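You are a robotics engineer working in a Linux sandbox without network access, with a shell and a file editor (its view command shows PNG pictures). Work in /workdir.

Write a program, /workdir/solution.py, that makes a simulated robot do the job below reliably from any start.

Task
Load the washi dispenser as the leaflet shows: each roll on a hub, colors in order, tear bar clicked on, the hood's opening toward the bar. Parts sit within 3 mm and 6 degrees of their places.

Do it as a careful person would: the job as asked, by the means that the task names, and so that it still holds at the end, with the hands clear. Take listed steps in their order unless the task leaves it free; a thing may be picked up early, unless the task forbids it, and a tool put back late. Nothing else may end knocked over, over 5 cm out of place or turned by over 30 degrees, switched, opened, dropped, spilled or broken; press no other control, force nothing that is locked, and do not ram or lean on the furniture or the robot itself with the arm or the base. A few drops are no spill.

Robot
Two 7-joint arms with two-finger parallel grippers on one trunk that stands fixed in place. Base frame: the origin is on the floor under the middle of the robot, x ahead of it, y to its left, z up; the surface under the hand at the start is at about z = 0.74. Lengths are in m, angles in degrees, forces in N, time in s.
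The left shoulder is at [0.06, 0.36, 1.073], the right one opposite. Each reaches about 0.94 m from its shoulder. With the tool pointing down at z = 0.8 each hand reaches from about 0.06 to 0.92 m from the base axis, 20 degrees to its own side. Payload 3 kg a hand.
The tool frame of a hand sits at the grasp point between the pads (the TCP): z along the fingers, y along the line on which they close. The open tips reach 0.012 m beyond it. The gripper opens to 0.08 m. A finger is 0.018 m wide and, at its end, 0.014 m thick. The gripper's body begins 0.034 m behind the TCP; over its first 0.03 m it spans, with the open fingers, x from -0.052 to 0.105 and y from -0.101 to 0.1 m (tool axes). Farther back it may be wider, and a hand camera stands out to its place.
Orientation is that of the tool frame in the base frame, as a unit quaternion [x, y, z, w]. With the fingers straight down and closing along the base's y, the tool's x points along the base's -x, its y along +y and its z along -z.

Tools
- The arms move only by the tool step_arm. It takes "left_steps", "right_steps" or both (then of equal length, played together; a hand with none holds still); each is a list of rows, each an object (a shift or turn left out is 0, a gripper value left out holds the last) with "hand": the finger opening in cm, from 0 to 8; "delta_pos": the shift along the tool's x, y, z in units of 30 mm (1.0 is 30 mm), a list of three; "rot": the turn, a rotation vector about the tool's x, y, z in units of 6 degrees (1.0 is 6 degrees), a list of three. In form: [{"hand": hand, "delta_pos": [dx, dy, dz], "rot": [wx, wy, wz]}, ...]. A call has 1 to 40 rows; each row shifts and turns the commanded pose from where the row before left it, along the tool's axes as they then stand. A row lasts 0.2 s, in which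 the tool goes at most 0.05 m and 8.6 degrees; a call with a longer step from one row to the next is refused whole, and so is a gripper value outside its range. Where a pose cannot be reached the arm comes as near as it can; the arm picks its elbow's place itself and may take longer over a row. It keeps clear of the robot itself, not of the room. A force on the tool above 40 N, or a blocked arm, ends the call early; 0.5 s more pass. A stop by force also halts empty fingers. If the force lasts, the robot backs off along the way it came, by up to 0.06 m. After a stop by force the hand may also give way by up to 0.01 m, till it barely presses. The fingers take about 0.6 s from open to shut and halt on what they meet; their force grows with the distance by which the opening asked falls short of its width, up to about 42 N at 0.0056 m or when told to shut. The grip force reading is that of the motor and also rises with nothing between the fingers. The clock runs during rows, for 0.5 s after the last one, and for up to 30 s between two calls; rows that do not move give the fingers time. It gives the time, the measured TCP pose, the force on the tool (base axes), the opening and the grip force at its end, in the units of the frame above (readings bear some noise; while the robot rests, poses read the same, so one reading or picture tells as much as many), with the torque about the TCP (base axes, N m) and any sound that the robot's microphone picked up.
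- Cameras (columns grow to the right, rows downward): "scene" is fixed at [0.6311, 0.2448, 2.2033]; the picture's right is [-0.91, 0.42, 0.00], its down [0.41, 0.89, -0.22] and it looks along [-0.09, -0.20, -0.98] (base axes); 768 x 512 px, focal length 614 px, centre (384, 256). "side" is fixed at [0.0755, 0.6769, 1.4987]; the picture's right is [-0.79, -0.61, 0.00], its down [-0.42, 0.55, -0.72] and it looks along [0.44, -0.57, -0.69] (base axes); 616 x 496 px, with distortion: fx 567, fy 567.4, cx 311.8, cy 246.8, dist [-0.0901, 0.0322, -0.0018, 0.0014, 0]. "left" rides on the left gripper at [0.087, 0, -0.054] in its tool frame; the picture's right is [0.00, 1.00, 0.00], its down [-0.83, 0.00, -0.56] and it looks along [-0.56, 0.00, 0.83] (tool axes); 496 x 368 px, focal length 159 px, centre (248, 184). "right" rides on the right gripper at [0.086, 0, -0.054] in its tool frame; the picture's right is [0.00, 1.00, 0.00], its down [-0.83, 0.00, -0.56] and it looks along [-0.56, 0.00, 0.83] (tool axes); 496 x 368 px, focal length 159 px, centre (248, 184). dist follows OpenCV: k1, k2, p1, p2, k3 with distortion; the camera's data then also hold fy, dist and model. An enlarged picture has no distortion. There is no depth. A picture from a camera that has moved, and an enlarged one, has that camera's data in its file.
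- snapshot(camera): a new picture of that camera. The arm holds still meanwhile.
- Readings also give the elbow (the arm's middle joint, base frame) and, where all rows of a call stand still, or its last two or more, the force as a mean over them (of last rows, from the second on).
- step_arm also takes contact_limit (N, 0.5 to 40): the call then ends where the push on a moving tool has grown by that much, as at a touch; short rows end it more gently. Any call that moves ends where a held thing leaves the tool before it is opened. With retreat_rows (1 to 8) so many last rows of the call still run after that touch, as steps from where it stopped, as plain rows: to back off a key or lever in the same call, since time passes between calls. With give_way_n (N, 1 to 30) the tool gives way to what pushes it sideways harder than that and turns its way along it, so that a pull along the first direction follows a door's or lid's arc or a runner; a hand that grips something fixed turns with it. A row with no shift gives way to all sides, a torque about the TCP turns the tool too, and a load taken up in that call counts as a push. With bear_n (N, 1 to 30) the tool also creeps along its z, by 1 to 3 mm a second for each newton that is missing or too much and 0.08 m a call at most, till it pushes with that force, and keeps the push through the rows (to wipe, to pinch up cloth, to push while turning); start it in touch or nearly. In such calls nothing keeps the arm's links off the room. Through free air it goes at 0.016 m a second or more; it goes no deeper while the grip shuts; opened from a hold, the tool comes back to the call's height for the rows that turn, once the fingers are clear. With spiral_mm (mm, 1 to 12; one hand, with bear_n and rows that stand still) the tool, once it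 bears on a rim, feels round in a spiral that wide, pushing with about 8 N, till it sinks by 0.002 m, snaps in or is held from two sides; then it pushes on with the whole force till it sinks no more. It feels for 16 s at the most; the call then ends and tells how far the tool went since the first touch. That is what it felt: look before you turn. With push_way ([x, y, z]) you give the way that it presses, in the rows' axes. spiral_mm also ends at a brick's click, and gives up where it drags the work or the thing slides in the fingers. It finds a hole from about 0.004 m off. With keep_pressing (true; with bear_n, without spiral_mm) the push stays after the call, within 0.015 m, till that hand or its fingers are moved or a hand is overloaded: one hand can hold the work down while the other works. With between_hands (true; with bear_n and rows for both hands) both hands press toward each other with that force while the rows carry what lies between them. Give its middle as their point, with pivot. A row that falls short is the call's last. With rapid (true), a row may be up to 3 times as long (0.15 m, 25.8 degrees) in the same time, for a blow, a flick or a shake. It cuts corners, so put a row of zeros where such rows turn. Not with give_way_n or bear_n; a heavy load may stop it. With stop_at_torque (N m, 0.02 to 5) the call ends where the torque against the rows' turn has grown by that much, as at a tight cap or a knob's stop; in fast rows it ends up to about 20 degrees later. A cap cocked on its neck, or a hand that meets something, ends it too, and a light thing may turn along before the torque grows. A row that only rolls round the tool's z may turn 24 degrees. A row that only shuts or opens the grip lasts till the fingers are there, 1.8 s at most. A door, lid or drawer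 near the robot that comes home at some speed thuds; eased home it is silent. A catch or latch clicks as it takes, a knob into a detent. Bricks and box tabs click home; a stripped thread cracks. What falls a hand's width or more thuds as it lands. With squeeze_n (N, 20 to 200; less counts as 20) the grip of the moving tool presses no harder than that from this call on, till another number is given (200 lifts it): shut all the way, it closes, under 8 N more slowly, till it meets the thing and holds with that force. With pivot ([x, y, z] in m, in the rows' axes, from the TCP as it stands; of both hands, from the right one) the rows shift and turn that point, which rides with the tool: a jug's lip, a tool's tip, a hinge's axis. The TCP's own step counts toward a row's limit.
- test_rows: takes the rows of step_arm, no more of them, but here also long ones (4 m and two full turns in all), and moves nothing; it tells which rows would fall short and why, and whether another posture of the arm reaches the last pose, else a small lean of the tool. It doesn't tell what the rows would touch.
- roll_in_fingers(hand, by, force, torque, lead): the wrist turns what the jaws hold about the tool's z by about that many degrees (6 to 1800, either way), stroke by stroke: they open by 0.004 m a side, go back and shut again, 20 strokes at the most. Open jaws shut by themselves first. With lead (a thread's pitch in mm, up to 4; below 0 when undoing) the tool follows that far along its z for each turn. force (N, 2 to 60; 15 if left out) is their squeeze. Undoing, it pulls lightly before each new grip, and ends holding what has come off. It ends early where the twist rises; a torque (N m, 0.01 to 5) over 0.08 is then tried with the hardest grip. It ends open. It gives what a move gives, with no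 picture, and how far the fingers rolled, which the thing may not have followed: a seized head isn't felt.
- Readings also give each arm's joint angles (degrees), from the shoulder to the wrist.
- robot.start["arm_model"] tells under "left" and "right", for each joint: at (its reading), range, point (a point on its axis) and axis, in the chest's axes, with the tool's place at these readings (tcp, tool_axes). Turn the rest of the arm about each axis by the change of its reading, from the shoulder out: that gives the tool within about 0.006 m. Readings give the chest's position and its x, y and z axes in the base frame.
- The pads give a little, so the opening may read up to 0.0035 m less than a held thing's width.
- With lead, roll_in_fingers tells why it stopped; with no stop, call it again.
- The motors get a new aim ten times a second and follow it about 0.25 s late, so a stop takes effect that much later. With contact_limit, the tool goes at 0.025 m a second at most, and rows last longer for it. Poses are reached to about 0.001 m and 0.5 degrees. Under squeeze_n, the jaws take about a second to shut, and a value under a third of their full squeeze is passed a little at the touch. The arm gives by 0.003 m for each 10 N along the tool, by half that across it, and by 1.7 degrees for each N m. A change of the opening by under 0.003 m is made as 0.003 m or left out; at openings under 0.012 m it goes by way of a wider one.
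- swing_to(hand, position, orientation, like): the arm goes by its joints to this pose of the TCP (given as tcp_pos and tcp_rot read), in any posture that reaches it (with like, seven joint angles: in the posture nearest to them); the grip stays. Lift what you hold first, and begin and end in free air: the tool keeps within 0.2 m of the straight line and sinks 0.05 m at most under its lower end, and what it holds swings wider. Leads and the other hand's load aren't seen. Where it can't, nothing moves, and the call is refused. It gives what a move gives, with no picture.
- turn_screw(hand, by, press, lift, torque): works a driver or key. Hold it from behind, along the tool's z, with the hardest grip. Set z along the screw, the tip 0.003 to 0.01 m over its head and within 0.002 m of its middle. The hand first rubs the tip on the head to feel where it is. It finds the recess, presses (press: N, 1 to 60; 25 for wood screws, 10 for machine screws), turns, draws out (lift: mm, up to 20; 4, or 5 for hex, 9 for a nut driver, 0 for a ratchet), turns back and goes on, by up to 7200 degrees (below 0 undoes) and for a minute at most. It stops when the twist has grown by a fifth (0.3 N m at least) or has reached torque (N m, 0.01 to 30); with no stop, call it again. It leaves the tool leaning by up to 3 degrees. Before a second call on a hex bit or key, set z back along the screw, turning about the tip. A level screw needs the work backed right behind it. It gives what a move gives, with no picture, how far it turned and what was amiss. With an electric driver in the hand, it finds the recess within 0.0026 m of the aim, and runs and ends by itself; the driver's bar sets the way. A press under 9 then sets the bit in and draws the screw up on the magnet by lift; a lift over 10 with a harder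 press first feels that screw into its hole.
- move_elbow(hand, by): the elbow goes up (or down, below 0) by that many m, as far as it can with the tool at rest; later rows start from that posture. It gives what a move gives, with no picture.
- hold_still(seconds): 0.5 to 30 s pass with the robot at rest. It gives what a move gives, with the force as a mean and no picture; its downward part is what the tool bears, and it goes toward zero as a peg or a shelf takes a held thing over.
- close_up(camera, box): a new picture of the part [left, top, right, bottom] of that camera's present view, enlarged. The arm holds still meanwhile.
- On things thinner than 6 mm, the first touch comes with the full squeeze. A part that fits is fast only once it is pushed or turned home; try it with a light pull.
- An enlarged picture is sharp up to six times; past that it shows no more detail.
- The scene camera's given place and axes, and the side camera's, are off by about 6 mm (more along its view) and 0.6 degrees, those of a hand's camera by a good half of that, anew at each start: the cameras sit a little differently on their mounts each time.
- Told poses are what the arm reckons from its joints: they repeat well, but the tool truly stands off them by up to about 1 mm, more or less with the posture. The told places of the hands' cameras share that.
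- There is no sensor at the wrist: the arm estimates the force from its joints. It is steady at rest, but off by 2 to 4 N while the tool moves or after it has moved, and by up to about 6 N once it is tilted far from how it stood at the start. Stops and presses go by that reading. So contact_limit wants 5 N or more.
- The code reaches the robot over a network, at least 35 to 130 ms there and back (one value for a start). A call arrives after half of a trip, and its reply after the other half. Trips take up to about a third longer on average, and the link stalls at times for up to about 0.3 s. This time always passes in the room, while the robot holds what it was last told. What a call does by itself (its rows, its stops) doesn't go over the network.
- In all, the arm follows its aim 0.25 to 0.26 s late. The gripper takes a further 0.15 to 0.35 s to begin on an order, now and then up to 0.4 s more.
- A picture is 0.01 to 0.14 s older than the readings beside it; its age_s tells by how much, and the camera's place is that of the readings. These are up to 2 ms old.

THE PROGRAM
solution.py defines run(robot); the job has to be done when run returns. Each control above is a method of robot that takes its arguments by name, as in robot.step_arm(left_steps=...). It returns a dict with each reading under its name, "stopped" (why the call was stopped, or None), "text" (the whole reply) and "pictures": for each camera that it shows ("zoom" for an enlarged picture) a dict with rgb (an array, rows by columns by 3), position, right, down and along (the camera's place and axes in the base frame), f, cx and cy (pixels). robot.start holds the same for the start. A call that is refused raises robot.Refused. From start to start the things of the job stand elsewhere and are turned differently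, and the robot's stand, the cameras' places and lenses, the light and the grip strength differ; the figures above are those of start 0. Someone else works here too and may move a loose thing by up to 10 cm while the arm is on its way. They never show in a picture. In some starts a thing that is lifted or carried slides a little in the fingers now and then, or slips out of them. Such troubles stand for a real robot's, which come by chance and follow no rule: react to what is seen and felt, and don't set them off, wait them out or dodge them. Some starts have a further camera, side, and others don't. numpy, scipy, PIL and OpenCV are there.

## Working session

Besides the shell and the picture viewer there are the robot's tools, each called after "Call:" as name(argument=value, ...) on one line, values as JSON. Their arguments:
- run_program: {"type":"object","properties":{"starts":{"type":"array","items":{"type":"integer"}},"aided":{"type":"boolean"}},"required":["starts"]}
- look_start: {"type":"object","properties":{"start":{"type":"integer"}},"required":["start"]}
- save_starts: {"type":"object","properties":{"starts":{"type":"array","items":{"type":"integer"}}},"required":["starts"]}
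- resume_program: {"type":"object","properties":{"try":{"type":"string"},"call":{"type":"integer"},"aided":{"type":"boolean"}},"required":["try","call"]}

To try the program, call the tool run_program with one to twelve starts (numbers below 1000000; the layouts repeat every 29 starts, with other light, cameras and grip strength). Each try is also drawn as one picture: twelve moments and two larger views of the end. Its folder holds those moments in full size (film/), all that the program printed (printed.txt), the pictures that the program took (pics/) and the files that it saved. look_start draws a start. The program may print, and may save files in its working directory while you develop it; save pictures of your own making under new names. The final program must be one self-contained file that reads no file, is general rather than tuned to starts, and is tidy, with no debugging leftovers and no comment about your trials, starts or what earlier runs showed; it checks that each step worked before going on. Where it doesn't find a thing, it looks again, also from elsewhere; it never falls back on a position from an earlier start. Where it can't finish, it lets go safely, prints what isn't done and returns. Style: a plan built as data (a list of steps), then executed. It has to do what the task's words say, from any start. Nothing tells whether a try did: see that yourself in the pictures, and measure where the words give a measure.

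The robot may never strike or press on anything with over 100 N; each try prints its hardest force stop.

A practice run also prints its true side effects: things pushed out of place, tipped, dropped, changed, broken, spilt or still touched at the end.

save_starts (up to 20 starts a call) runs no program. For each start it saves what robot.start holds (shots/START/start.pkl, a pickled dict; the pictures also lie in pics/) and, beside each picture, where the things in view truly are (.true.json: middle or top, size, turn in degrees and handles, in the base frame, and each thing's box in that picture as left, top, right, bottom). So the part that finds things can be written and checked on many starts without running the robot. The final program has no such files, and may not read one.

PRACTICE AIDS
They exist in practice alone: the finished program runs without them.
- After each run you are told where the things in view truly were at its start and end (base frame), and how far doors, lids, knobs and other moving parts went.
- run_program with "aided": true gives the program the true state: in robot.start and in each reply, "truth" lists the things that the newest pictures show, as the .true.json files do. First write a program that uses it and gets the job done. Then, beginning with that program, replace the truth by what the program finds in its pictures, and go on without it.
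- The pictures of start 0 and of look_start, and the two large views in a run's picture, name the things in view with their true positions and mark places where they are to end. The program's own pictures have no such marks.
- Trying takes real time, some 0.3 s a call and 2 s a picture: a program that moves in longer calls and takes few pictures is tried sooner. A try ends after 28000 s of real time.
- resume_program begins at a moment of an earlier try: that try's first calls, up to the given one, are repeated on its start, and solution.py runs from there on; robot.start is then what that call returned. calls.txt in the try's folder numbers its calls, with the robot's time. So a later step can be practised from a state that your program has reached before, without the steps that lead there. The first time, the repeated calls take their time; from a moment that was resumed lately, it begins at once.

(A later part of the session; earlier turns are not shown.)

```bash
cd /workdir; cat src/g_finding.py
```

```text
# ---------------------------------------------------------------- finding things

# Where the hands look from: ahead of and beside the board's middle, height, yaw and pitch.
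STATIONS = [(0.0, 0.2, 0.29, 0, 8), (-0.05, 0.3, 0.26, -60, 0), (-0.03, 0.18, 0.24, 45, 0)]


def find_board(bench):
    """Looks for the board from where the hands are, and from higher up until two sightings agree."""
    regions = [shift(x, y, BOARD_Z) @ turns('z', *np.arange(-102, -77, 1.5))
               for x in np.linspace(0.3, 0.78, 5) for y in either_way(0, 0.15)]
    belief, sightings = stiffness((50, 50, 5), (0.5, 0.5, 10)), []
    for x in (None, 0.5, 0.38, 0.6):
        if x is not None:
            for arm in bench.arms:
                arm.move(raised(arm.pose, 0.02), tool_at([x, arm.sign * 0.22, TABLE_Z + 0.36]))
        views = [bench.look(arm, None) for arm in bench.arms]
        fit = strongest(best_fit(BOARD, views, guesses, 0.09, belief, tries=2) for guesses in regions)
        if fit.share > 0.15:
            if any(apart(fit.pose, earlier)[0] < 0.025 for earlier in sightings):
                bench.board = on_board(fit.pose)
                return
            sightings.append(fit.pose)
    raise Trouble('the board is not in sight')


def find_leaflet(bench, arm):
    """The best match for the leaflet, which leans back behind the board."""
    view = bench.look(arm, apply(bench.board, box(both(300), (110, 310), (-9, 200)) * MM))
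    leaning = np.array([shift(0, 0.21, z * MM) @ turn('z', yaw) @ turn('x', 60)
                        for yaw in range(-16, 17, 2) for z in (-10, -5, 0)])
    fit = strongest(best_fit(LEAFLET, [view], bench.board @ shift(x * MM) @ leaning, 0.04,
                             stiffness((50, 50, 6), (2, 2, 10))) for x in range(-120, 121, 40))
    return strongest([fit, search(LEAFLET, [view], fit.pose, 15, (2, 2, 3), np.eye(4))])


def read_leaflet(bench):
    """Takes the order of the colours from the leaflet's view from above, once two readings agree."""
    readings = []
    for arm, aside in zip(bench.arms * 2, (0.03, -0.06, -0.03, -0.12)):
        bench.travel(arm, tool_at(bench.board[:3, 3] + [-0.01, aside, 0.25], 0, -12), 0.08)
        fit = find_leaflet(bench, arm)
        view = bench.look(arm, apply(fit.pose, box((0, 195), (0, 95), [0]) * MM))
        if fit.share > 0.3 and view.sees(apply(fit.pose, box(range(10, 161, 15), (27, 63), [0]) * MM)).all():
            hues = printed_hues(view, fit.pose)
            if any(np.abs(wrap(hues - earlier)).max() < 40 for earlier in readings):
                for roll, printed in zip(bench.rolls, hues):
                    roll.hue = printed
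                bench.leaflet = fit.pose
                return
            readings.append(hues)
    raise Trouble('the leaflet cannot be read')


def printed_hues(view, leaflet):
    """The hues of the rolls in the leaflet's view from above, from the first bay to the last."""
    def colour(us, vs):
        return view.colours(apply(leaflet, box(us, vs, [0]) * MM)).mean(axis=0)

    paper, plate = colour((8, 10, 12), range(25, 65, 4)), colour(range(40, 160, 4), (27, 29))
    readings = [np.array([colour(u + offset + np.linspace(-4, 4, 5), np.linspace(40, 63, 15))
                          for u in 50.5 + 24.73 * np.arange(BAY_COUNT)]) for offset in range(-10, 11)]
    stripes = max(readings, key=lambda colours: np.linalg.norm(unit(colours) - unit(plate), axis=1).sum())
    return np.array([hue(stripe[None] / paper) for stripe in stripes])


def calibrate_camera(bench, arm):
    """Learns how a hand camera sits on its mount by looking at the base from several sides."""
    line = bench.base.middle() - arm.shoulder
    sightings, rough = [], bench.base.pose
    for yaw in np.degrees(np.arctan2(line[1], line[0])) + arm.sign * np.array([75, 0, -75, -150]):
        bench.go_and_see(arm, bench.base.middle() + 0.02 * UP, yaw)
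        view = bench.look(arm, apply(rough, box(both(85), both(55), (0, 45)) * MM), bench.base)
        fit = best_fit(BASE, [view], [raised(rough, z * MM) for z in range(-8, 9, 4)], 0.022, stiffness(20, 3), tries=3)
        if fit.share > BASES.least_share:
            sightings.append((view.pose, fit.pose))
    if len(sightings) < 3:
        raise Trouble(f'the {arm.side} camera did not find the base again')
    arm.correction, pose = calibrate(sightings)
    arm.calibrated = True
    bench.place_base(pose)


def recognise_roll(views, pose):
    """Tells a bare roll from one with a hub in it: (shape, fit)."""
    upward = pose if pose[2, 2] > 0 else pose @ turn('x', 180)
    poses = [upward, upward @ turn('x', 180)] if tilt(upward) > 60 else [upward]
    looks = [(shape, refine(shape, views, pose, stiffness(1, 3), 1.5 * MM))
             for shape in (ROLL, ROLL_WITH_HUB_UP, ROLL_ON_HUB) for pose in poses]
    return max(looks, key=lambda look: look[1].share)


def recognise_bar(views, pose):
    """Tells on which of its faces the tear bar lies; its holes show unless that is a side."""
    fits = [strongest(search(BAR, views, pose @ bar_rolled(a + flip), 2, (6, 2, 1)) for flip in (0, 180))
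            for a in (0, 90)]
    level, on_side = sorted(fits, key=lambda fit: -abs(fit.pose[2, 2]))
    return level if holes_show(views, level.pose) > 0.25 else on_side


def seeds(bench, kind, overview, count):
    """Where something like this kind of part shows among what isn't known yet: (strength, place) each."""
    arm, view = overview
    length, width, height = kind.patch
    chart = Chart(view, [bench.board[0, 3], bench.board[1, 3] + arm.sign * 0.22, TABLE_Z + height * MM], 0.28, 2 * MM)
    rays = chart.points.reshape(-1, 3) - view.eye
    ground = view.eye + rays * (BOARD_Z - view.eye[2]) / rays[:, 2:]
    unexplained = cv2.erode(np.uint8(bench.focus(view).sees(ground)).reshape(chart.shown.shape), np.ones((5, 5)))
    local, sheet = (apply(inverse(pose), chart.points) for pose in (bench.board, bench.leaflet))
    allowed = (np.abs(local[..., 1]) < 0.26) & (arm.sign * local[..., 0] < 0.02) & chart.shown
    allowed &= (sheet[..., 2] > 0) | (np.abs(sheet[..., 0]) > 0.21)
    return spots(chart, kind.likeness(chart.rgb / table_colour(chart)) * unexplained, allowed, length, width, count)


def along_ray(eye, place, poses):
    """The poses, each moved over its own level to where the eye sees it in line with the place."""
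    poses = np.array(poses)
    poses[:, :3, 3] = eye + np.outer((poses[:, 2, 3] - eye[2]) / (place[2] - eye[2]), place - eye)
    return poses


def sighting_at(bench, kind, place):
    """Takes a close look at a place from the stations: the best match for this kind as (shape, fit, view)."""
    around = place + box(*[both(0.8 * kind.shape.radius + 0.018)] * 2, both(0.03))
    arms = bench.arms if kind in (BARS, HOODS) else [bench.arms[int(place[1] < bench.board[1, 3])]]
    views = [bench.look(arm, around) for arm in arms]
    guesses = shift(*place[:2]) @ np.array(kind.guesses)
    if kind is BASES:
        loaded = base_shape(*(i for i, roll in enumerate(bench.rolls) if roll.mounted))
        return BASE, best_fit(loaded, views, guesses, 0.035, stiffness(20, 3), tries=6), views[0]
    fit = best_fit(kind.shape, views, guesses, 0.022, tries=6)
    if kind.after_a_fall and fit.share < kind.sure_share:
        guesses = along_ray(views[0].eye, place, kind.after_a_fall)
        fit = strongest([fit, best_fit(kind.shape, views, guesses, 0.022, tries=8)])
    fit = strongest([fit, search(kind.shape, views, fit.pose, 6, kind.doubt)])
    return *(recognise_roll(views, fit.pose) if kind is ROLLS else (kind.shape, fit)), views[0]


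def agree(shape, a, b):
    """Tells whether two sightings of a thing agree on its place and on the line of its axis."""
    axis = 2 if shape.turned else 0
    return (np.linalg.norm(apply(a, shape.middle) - apply(b, shape.middle)) < 8 * MM
            and abs(angle(a[:3, axis], b[:3, axis]) - 90) > 70)


def scan(bench, parts, overviews, earlier):
    """Tries likely places until these parts of one kind are found.

    A doubtful match counts only where it agrees with an earlier sighting; the others are given back.
    """
    kind, missing, doubtful = parts[0].kind, list(parts), []
    places = [(np.inf, apply(pose, kind.shape.middle)) for pose in earlier]
    places += [seed for overview in overviews for seed in seeds(bench, kind, overview, len(parts) + 6)]

    def free(point):
        return all(solids.distance(apply(inverse(pose), point)) > 4 * MM
                   for solids, pose in bench.obstacles(bench.base) if solids is not BOARD.bulk)

    for strength, place in sorted(places, key=lambda seed: -seed[0]):
        if not (missing and strength > 0.03 and free(place)):
            continue
        shape, fit, view = sighting_at(bench, kind, place)
        if fit.share < 0.8 * kind.least_share or not free(apply(fit.pose, shape.middle)):
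            continue
        if fit.share > kind.sure_share or any(agree(kind.shape, fit.pose, before) for before in earlier):
            part = missing.pop(0)
            part.shape, part.pose = shape, fit.pose
            if kind is ROLLS:
                part.seen_hue = roll_hue(view, fit.pose)
        else:
            doubtful.append(fit.pose)
    return doubtful


def roll_hue(view, pose):
    points = np.vstack([ring(20, z) for z in both(8.05)] + [ring(23.05, z) for z in (-4, 0, 4)])
    points = apply(pose, points * MM)
    return hue(view.colours(points[view.behind([(ROLL.solids, pose)]).sees(points)]))


def sort_rolls(bench, rolls):
    """Hands what was seen of the loose rolls to the bays whose colours they match."""
    seen = [(roll.pose, roll.shape, roll.seen_hue) for roll in rolls if roll.pose is not None]
    misfits = wrap(np.subtract.outer([roll.hue for roll in rolls], [sighting[2] for sighting in seen])) ** 2
    for roll in rolls:
        roll.pose = None
    for i, j in zip(*linear_sum_assignment(misfits)):
        rolls[i].pose, rolls[i].shape, rolls[i].seen_hue = seen[j]
        if len(seen) == len(rolls):
            rolls[i].hue = rolls[i].seen_hue
        if in_place(bench, rolls[i], rolls[i].pose, 7, 20):
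            rolls[i].pose, rolls[i].shape = bench.base.pose @ rolls[i].seat, ROLL_ON_HUB


def overlook(bench):
    """Takes both hands to the next pair of stations; gives each camera's view of its half of the board."""
    ahead, aside, height, yaw, pitch = STATIONS[bench.surveys % len(STATIONS)]
    x, y = bench.board[:2, 3]
    for arm in sorted(bench.arms, key=lambda arm: arm.sign * (arm.pose[1, 3] - y)):
        station = tool_at([x + ahead, y + arm.sign * aside, TABLE_Z + height], arm.sign * yaw, pitch)
        bench.travel(arm, station, None if arm.load else 0.08, alone=False)
    halves = [box(x + np.array(both(0.24)), y + arm.sign * np.array([-0.06, 0.5]), [BOARD_Z]) for arm in bench.arms]
    overviews = [(arm, bench.look(arm, half, *bench.parts)) for arm, half in zip(bench.arms, halves)]
    if all(arm.calibrated for arm in bench.arms):
        bench.board = on_board(best_fit(BOARD, [view for _, view in overviews], bench.board @ turns('z', -1, 0, 1),
                                        0.02, stiffness((20, 20, 2), (0.3, 0.3, 3))).pose)
    return overviews


def survey(bench, kinds=(BASES, HOODS, ROLLS, BARS, HUBS)):
    """Finds afresh every part of these kinds that is not in a hand, from as many stations as it takes."""
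    sought = [part for part in bench.parts if part.kind in kinds and part not in bench.loads()]
    loose = {kind: [part for part in sought if part.kind is kind and not part.mounted] for kind in kinds}
    earlier = {kind: [part.pose for part in loose[kind] if part.pose is not None] for kind in kinds}

    def missing(kind):
        parts = [part for part in loose[kind] if part.pose is None]
        if kind is HUBS:
            wanted = sum(roll.shape is ROLL for roll in bench.rolls)
            return parts[:max(wanted - sum(hub.pose is not None for hub in bench.hubs), 0)]
        return parts

    bench.up_to_date, overviews = False, overlook(bench)
    for part in sought:
        part.pose = None
    for kind in kinds:
        for attempt in range(len(STATIONS)):
            if not missing(kind):
                break
            if attempt > 0:
                bench.surveys += 1
                overviews = overlook(bench)
            earlier[kind] += scan(bench, missing(kind), overviews, earlier[kind])
            if kind is ROLLS:
                sort_rolls(bench, loose[ROLLS])
        require(bench.base)
        bench.place_base(bench.base.pose)
    bench.up_to_date = HUBS in kinds


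def require(*parts):
    for part in parts:
        if part.pose is None:
            raise Trouble(f'the {part.name} is not in sight')


def inspect(bench, arm, part, earlier=(), millimetres=6):
    """Measures a part from where the hand is, together with earlier views of it."""
    view = bench.look(arm, part.shape.surroundings(part.pose, (millimetres + 3) * MM), part)
    fit = search(part.shape, [*earlier, view], part.pose, millimetres, part.kind.doubt)
    if refine(part.shape, [view], fit.pose, stiffness(0.3, 0.3), MM).share < 0.8 * part.kind.least_share:
        raise Trouble(f'the {part.name} is not where it was')
    part.pose = fit.pose
    return view


def look_from_both_sides(bench, part, yaw):
    """Views of a part along this yaw and against it, by the nearer hand."""
    arm, views = min(bench.arms, key=lambda arm: np.linalg.norm(arm.shoulder - part.middle())), []
    for way in sorted([yaw, yaw + 180], key=lambda way: abs(wrap(way - heading(arm.pose @ FINGERS_DOWN)))):
        bench.go_and_see(arm, part.middle(), way)
        views.append(bench.look(arm, part.shape.surroundings(part.pose, 0.015), part))
    return views


def find_opening(bench, hood, views):
    """Tells on which side the hood is open, with views from more sides where that hardly shows."""
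    def evidence():
        return sum(openness(view, hood.pose, -1) - openness(view, hood.pose, 1) for view in views)

    for yaw in 60, 120:
        if abs(evidence()) < 0.3:
            views = views + look_from_both_sides(bench, hood, heading(hood.pose) + yaw)
    if evidence() < 0:
        hood.pose = hood.pose @ turn('z', 180)


def examine(bench, part):
    """Tells how the tear bar or the hood lies; gives the views that show it."""
    views = look_from_both_sides(bench, part, heading(part.pose) + 90)
    fit = search(part.shape, views, part.pose, 8, part.kind.doubt)
    if part.kind is BARS:
        fit = recognise_bar(views, fit.pose)
    if fit.share < part.kind.least_share:
        raise Trouble(f'the {part.name} is not where it was')
    part.pose = fit.pose
    if part.kind is HOODS:
        find_opening(bench, part, views)
    return views


def track(bench, part, views):
    """Measures the base, or a roll, that lies flat and about where it was."""
    views, belief = [bench.focus(view, part) for view in views], stiffness((3, 3, 1), (0.3, 0.3, 1))
    fit = likelier(refine(part.shape, views, part.pose, belief, 3 * MM),
                   best_fit(part.shape, views, part.pose @ turns('z', -1, 0, 1), 5 * MM, belief, tries=3))
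    if fit.share < 0.6 * part.kind.least_share:
        raise Trouble(f'the {part.name} is not where it was')
    part.pose = fit.pose
    bench.place_base(bench.base.pose)


def in_place(bench, part, pose, millimetres, degrees):
    """Tells whether this pose of a part is that near to its place on the base."""
    place = bench.base.pose @ part.seat
    distance = np.linalg.norm(apply(pose, part.kind.shape.middle) - apply(place, part.kind.shape.middle))
    turned = 90 - abs(90 - angle(pose[:3, 2], place[:3, 2])) if part.shape.turned else apart(pose, place)[1]
    return distance < millimetres * MM and turned < degrees


def confirm_mounted(bench, part, views):
    """Tells from these views whether a part sits in its place, and notes it."""
    track(bench, bench.base, views)
    place, views = bench.base.pose @ part.seat, [bench.focus(view, part) for view in views]
    fit = strongest([refine(part.shape, views, place, stiffness(2, 2)), search(part.shape, views, place, 4, (3, 3, 3))])
    part.mounted = fit.share > 0.65 * part.kind.least_share and in_place(bench, part, fit.pose, 2.8, 5.5)
    bench.place_base(bench.base.pose)
    return part.mounted
```

```bash
cd /workdir; cat src/a_geometry.py src/b_shapes.py
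```

```text
"""Loads the washi dispenser as its leaflet shows.

Every part is found by fitting the edges of its known shape to the pictures of the two hand
cameras. Each roll gets its hub while it lies flat, is passed to the other hand to stand it
on edge, and is lowered into its bay; the tear bar and the hood follow.
Poses are 4 x 4 matrices in the robot's base frame, in metres; shapes are given in millimetres.
"""
import collections
import contextlib
import copy
import dataclasses
import functools
import itertools

import cv2
import numpy as np
from numpy.lib.stride_tricks import sliding_window_view
from scipy.ndimage import median_filter
from scipy.optimize import linear_sum_assignment
from scipy.spatial import ConvexHull
from scipy.spatial.transform import Rotation

MM = 0.001
TABLE_Z = 0.74
BOARD_Z = TABLE_Z + 9 * MM
UP = np.array([0.0, 0.0, 1.0])


class Trouble(Exception):
    """An action did not work out; the step is tried again after a new look."""


# ---------------------------------------------------------------- poses

def shift(x=0.0, y=0.0, z=0.0):
    pose = np.eye(4)
    pose[:3, 3] = x, y, z
    return pose


def spin(vector):
    """The turn by a rotation vector in radians."""
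    pose = np.eye(4)
    pose[:3, :3] = Rotation.from_rotvec(vector).as_matrix()
    return pose


def turn(axis, degrees):
    return spin(np.radians(degrees) * np.eye(3)['xyz'.index(axis)])


def turns(axis, *degrees):
    return np.array([turn(axis, a) for a in degrees])


def inverse(pose):
    return np.linalg.inv(pose)


def apply(pose, points):
    """Points carried by one pose, or by each pose of a stack."""
    points = np.asarray(points, float)
    origin = pose[..., :3, 3] if points.ndim == 1 else pose[..., None, :3, 3]
    return points @ np.swapaxes(pose[..., :3, :3], -1, -2) + origin


def unit(vectors):
    return vectors / np.maximum(np.linalg.norm(vectors, axis=-1, keepdims=True), 1e-12)


def wrap(degrees):
    return (degrees + 180) % 360 - 180


def ramp(values, low, high):
    return np.clip((values - low) / (high - low), 0, 1)


def angle(a, b):
    return np.degrees(np.arccos(np.clip(np.sum(unit(a) * unit(b), axis=-1), -1, 1)))


def swing(a, b):
    """The shortest turn that takes direction a to direction b."""
    return spin(unit(np.cross(a, b)) * np.radians(angle(a, b)))


def apart(a, b):
    """Distance and angle between two poses."""
    turned = Rotation.from_matrix(a[:3, :3].T @ b[:3, :3]).magnitude()
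    return np.linalg.norm(a[:3, 3] - b[:3, 3]), np.degrees(turned)


def moved(pose, change):
    """The pose shifted, and turned about its own origin, by six numbers in base axes."""
    result = spin(change[3:]) @ pose
    result[:3, 3] = pose[:3, 3] + change[:3]
    return result


def change_between(pose, goal):
    turned = Rotation.from_matrix(goal[:3, :3] @ pose[:3, :3].T).as_rotvec()
    return np.concatenate([goal[:3, 3] - pose[:3, 3], turned])


def heading(pose):
    return np.degrees(np.arctan2(pose[1, 0], pose[0, 0]))


def tilt(poses):
    return angle(poses[..., :3, 2], UP)


def on_board(pose):
    return shift(*pose[:2, 3], BOARD_Z) @ turn('z', heading(pose))


def raised(pose, height):
    return shift(z=height) @ pose


FINGERS_DOWN = turn('y', 180)


def tool_at(position, yaw=0.0, pitch=0.0):
    """Fingers down with the camera looking along yaw; a pitch above zero lifts the camera."""
    return shift(*position) @ turn('z', yaw) @ turn('y', pitch) @ FINGERS_DOWN


# ---------------------------------------------------------------- shapes

def box(xs, ys, zs):
    return np.array(list(itertools.product(xs, ys, zs)), float)


def both(value):
    return -value, value


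def ring(radius, z, x=0.0, y=0.0, sides=40):
    a = np.linspace(0, 2 * np.pi, sides + 1)
    return np.column_stack([x + radius * np.cos(a), y + radius * np.sin(a), np.full_like(a, z)])


def lathe(*profile, **place):
    """Corners of a turned solid, from (radius, z) pairs."""
    return np.vstack([ring(radius, z, **place)[1:] for radius, z in profile])


def frame(xs, ys, z):
    return box(xs, ys, [z])[[0, 1, 3, 2, 0]]


def edges_of(corners):
    """The edges of a convex solid: both ends and the normals of the two faces that meet there."""
    hull = ConvexHull(corners)
    for i, (triangle, neighbours) in enumerate(zip(hull.simplices, hull.neighbors)):
        for k, j in enumerate(neighbours):
            first, second = hull.equations[i, :3], hull.equations[j, :3]
            if j > i and first @ second < 0.9999:
                yield (*corners[np.delete(triangle, k)], first, second)


class Solids:
    """A union of convex solids, kept as the planes of their faces and as probes along their edges."""

    def __init__(self, solids):
        faces = [np.unique(ConvexHull(corners * MM).equations.round(6), axis=0) for corners in solids]
        self.starts = np.cumsum([0] + [len(planes) for planes in faces[:-1]])
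        self.normals, self.offsets = np.vstack(faces)[:, :3], np.vstack(faces)[:, 3]
        self.corners = np.vstack(solids) * MM
        self.probes = np.vstack([self.corners] + [np.linspace(a, b, 2 + int(np.linalg.norm(b - a) / 7))[1:-1] * MM
                                                  for corners in solids for a, b, _, _ in edges_of(corners)])
        self.low, self.high = self.corners.min(axis=0), self.corners.max(axis=0)
        self.middle = (self.low + self.high) / 2
        self.radius = np.linalg.norm(self.corners - self.middle, axis=1).max()

    def distance(self, points):
        """A lower bound of each point's distance; below zero inside."""
        return np.maximum.reduceat(points @ self.normals.T + self.offsets, self.starts, axis=-1).min(axis=-1)

    def gap(self, other, placed):
        """The distance to other solids that are placed so in the frame of these."""
        rough = np.linalg.norm(apply(placed, other.middle) - self.middle) - self.radius - other.radius
        if rough > 0.035:
            return rough
        return min(self.distance(apply(placed, other.probes)).min(),
                   other.distance(apply(inverse(placed), self.probes)).min())

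    def hide(self, points, eye):
        """Tells which points a solid hides from the eye."""
        hidden, ways, way = np.zeros(len(points), bool), unit(points - eye), self.middle - eye
        near = np.linalg.norm(np.cross(ways, way), axis=1) < self.radius
        at_point = points[near] @ self.normals.T + self.offsets + 0.15 * MM
        at_eye = self.normals @ eye + self.offsets + 0.15 * MM
        rate = at_eye - at_point
        crossing = -at_point / np.where(rate == 0, 1e-12, rate)
        enters = np.maximum.reduceat(np.where(rate < 0, crossing, 0), self.starts, axis=-1)
        leaves = np.minimum.reduceat(np.where(rate >= 0, crossing, 2), self.starts, axis=-1)
        hidden[near] = ((enters < leaves) & (leaves < 1)).any(axis=-1)
        return hidden


class Shape:
    """What a thing looks like (points along its edges) and the room it takes (its bulk)."""

    def __init__(self, solids, marks=(), bulk=None, step=2.5, turned=False):
        self.turned = turned
        self.solids = Solids(solids)
        self.bulk = Solids(bulk or solids)
        self.middle, self.radius = self.bulk.middle, self.bulk.radius
        edges = [edge for corners in solids for edge in edges_of(corners)]
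        edges += [(a, b, np.zeros(3), np.zeros(3)) for line in marks for a, b in zip(line, line[1:])]
        samples, due = [], 0.0
        for a, b, first, second in edges:
            due += min(np.linalg.norm(np.subtract(b, a)) / step, 30)
            count, due = int(due), due % 1
            samples += [[np.add(a, np.subtract(b, a) * (i + 0.5) / count) * MM,
                         unit(np.subtract(b, a, dtype=float)), first, second] for i in range(count)]
        samples = np.array(samples)
        points, _, first, second = np.swapaxes(samples, 0, 1)
        inside = [self.solids.distance(points + 0.1 * MM * way) < -0.01 * MM
                  for way in (first + second, first - second, second - first)]
        seam = ~inside[0] & (inside[1] | inside[2]) & (np.sum(first * second, axis=1) < 0.5)
        self.points, self.tangents, self.first, self.second = np.swapaxes(samples[~seam], 0, 1)
        self.sharp = np.sum(self.first * self.second, axis=1) < 0.7

    def surroundings(self, pose, margin):
        """The corners of a box that leaves this margin around the shape."""
        return apply(pose, box(*zip(self.bulk.low - margin, self.bulk.high + margin)))

    def outline(self, eye):
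        """The edge points that can be seen from a place in the shape's own frame."""
        facing = [np.sum((eye - self.points) * normals, axis=1) >= 0 for normals in (self.first, self.second)]
        index = np.flatnonzero(np.where(self.sharp, facing[0] | facing[1], facing[0] != facing[1]))
        return index[~self.solids.hide(self.points[index], eye)]


BAY_PITCH, AXLE_Y, AXLE_Z, BAY_COUNT = 32.55, 8.2, 39.5, 5
PEG_X, RAIL_Y, RAIL_Z, PLATE_Z = 72.1, -37.0, 25.5, 11.0
BAYS = [shift((i - BAY_COUNT // 2) * BAY_PITCH * MM, AXLE_Y * MM, AXLE_Z * MM) @ turn('y', 90) @ turn('z', 180)
        for i in range(BAY_COUNT)]
TAPE = lathe((23.05, -8.05), (23.05, 8.05))


@functools.lru_cache(maxsize=None)
def base_shape(*filled_bays):
    """Origin under the plate's middle, x along the row of bays, the tear bar's rail toward -y."""
    plate = box(both(96.9), both(45), (0, PLATE_Z))
    rail = box(both(81.9), np.add(RAIL_Y, both(5.8)), (PLATE_Z, RAIL_Z))
    horn = [(3.5, PLATE_Z), (18.0, PLATE_Z), (13.15, 44.8), (11.05, 48.8), (6.0, 48.8), (3.5, 44.8)]
    slot = np.add(AXLE_Y, both(3.5))
    posts = []
    for x in (np.arange(BAY_COUNT + 1) - BAY_COUNT / 2) * BAY_PITCH:
        xs = np.add(x, both(5.33))
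        posts += [np.vstack([box(xs, [AXLE_Y + side * y], [z]) for y, z in horn]) for side in both(1)]
        posts += [box(xs, slot, (PLATE_Z, 36.5)), box(np.add(x, both(0.95)), slot, (36.5, 45.7))]
    lugs = [box((side * 79.5, side * 86.7), np.add(AXLE_Y, both(26.1)), (PLATE_Z, 18.6)) for side in both(1)]
    pegs = [lathe((2.5, RAIL_Z), (2.5, 31.7), (1.4, 33.7), x=x, y=RAIL_Y, sides=12) for x in both(PEG_X)]
    rolls = [apply(BAYS[i], TAPE * MM) / MM for i in filled_bays]
    return Shape([plate, rail] + posts + lugs + pegs + rolls, bulk=[plate, rail, np.vstack(posts)] + pegs, step=3.0)


def hub_solids(lift=0.0):
    """Origin in the hub's middle, z along its axle toward the flange."""
    profiles = [[(17.55, 8.5), (17.55, 10.05)], [(13.4, -8), (14.57, -6.4), (14.57, 8.5)],
                [(5.1, -10), (5.1, -8)], [(2.3, -14.5), (3, -13.7), (3, 13.7), (2.3, 14.5)]]
    return [lathe(*profile) + [0, 0, lift] for profile in profiles]


def roll_shape(hub_lift=None):
    """A roll about its middle, bare or with a hub whose middle lies that far above its own."""
    bulk = [lathe((23.5, -8), (23.5, 8), sides=12)]
    marks = [ring(radius, z) for radius in (14.9, 16.5) for z in both(8.05)]
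    if hub_lift is None:
        return Shape([TAPE], marks, bulk, step=1.5, turned=True)
    return Shape([TAPE] + hub_solids(hub_lift), marks, bulk + [HUB_BULK + [0, 0, hub_lift]], step=1.5, turned=True)


def bar_shape():
    """Origin under the bar's middle, x along it."""
    body = box(both(82), both(6), (0, 9))
    ridge = np.vstack([box(both(66.2), both(3), [9]), box(both(66.2), [0], [12.3])])
    return Shape([body, ridge], [ring(2.95, z, x, sides=16) for x in both(PEG_X) for z in (0, 9)], step=0.6)


HOOD_X, HOOD_Y, HOOD_Z, OPENING_Z = 90.5, 30.0, 57.0, 34.0


def hood_shape():
    """Origin under the hood's middle, x along it, the opening toward -y. Its far edges show too faintly to count."""
    return Shape([box(both(HOOD_X), both(HOOD_Y), (0, HOOD_Z)), box(both(21.4), both(5.9), (HOOD_Z, 72.5))], step=1.5)


BOARD_X, BOARD_Y = 380.0, 150.0


def board_shape():
    """Origin in the middle of the board's top, x toward the robot's right, with its nests and rests."""
    slab = box(both(BOARD_X), both(BOARD_Y), (-9, 0))
    nests = [box(np.add(x, both(15)), np.add(y, both(15)), (0, 9))
             for x, y in ((164, -96), (240, -96), (316, -96), (202, -26), (278, -26))]
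    rests = [box(np.add(x, both(4.5)), np.add(80, both(20.5)), (0, 8)) for x in (201, 291)]
    return Shape([slab] + nests + rests, [frame(both(375), both(145), 0)], nests + rests, step=8.0)


def leaflet_shape():
    """Origin in the middle of the sheet's foot, x to the right, y up the sheet, z toward the reader."""
    sheet = box(both(210), (0, 297), (-1, 0))
    marks = [frame(both(200), (8, 269), 0), frame(both(200), (94.5, 181.5), 0)[1:], box([0], (8, 269), [0]),
             frame((26.5, 174), (11.5, 79.5), 0)] + [box([x], (94.5, 269), [0]) for x in both(100)]
    stand = np.vstack([sheet, box(both(210), [100], [-175])])
    return Shape([sheet], marks, [stand], step=6.0)


@functools.lru_cache(maxsize=None)
def finger_solids(opening_mm):
    """Both fingers in the tool frame."""
    inner = opening_mm / 2
    sections = ((9, 14, 12), (9, 14.5, -5), (10.5, 25, -21), (10.5, 26, -34))
    return Solids([np.vstack([box(both(x), (side * inner, side * (inner + y)), [z]) for x, y, z in pair])
                   for side in both(1) for pair in (sections[:2], sections[1:])])


def palm_solids():
    """The rest of the gripper in the tool frame: its body, cable box, camera and wrist."""
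    body, cable_box = box(both(23), both(103), (-34, -100)), box((-52, -20), both(16), (-45, -80))
    camera = np.vstack([box([x], both(23), [z]) for x, z in ((95, -47), (108, -68), (80, -95), (20, -100), (20, -75))])
    return Solids([body, cable_box, camera, lathe((46, -105), (55, -230), sides=12)])


PALM = palm_solids()
HUB_BULK = lathe((2.3, -14.5), (14.6, -7), (17.6, 8.5), (17.6, 10), (2.3, 14.5), sides=12)
HUB = Shape(hub_solids(), bulk=[HUB_BULK], step=1.5, turned=True)
ROLL, ROLL_ON_HUB, ROLL_WITH_HUB_UP = roll_shape(), roll_shape(-0.5), roll_shape(6.5)
BASE, BAR, HOOD, BOARD, LEAFLET = base_shape(), bar_shape(), hood_shape(), board_shape(), leaflet_shape()
```

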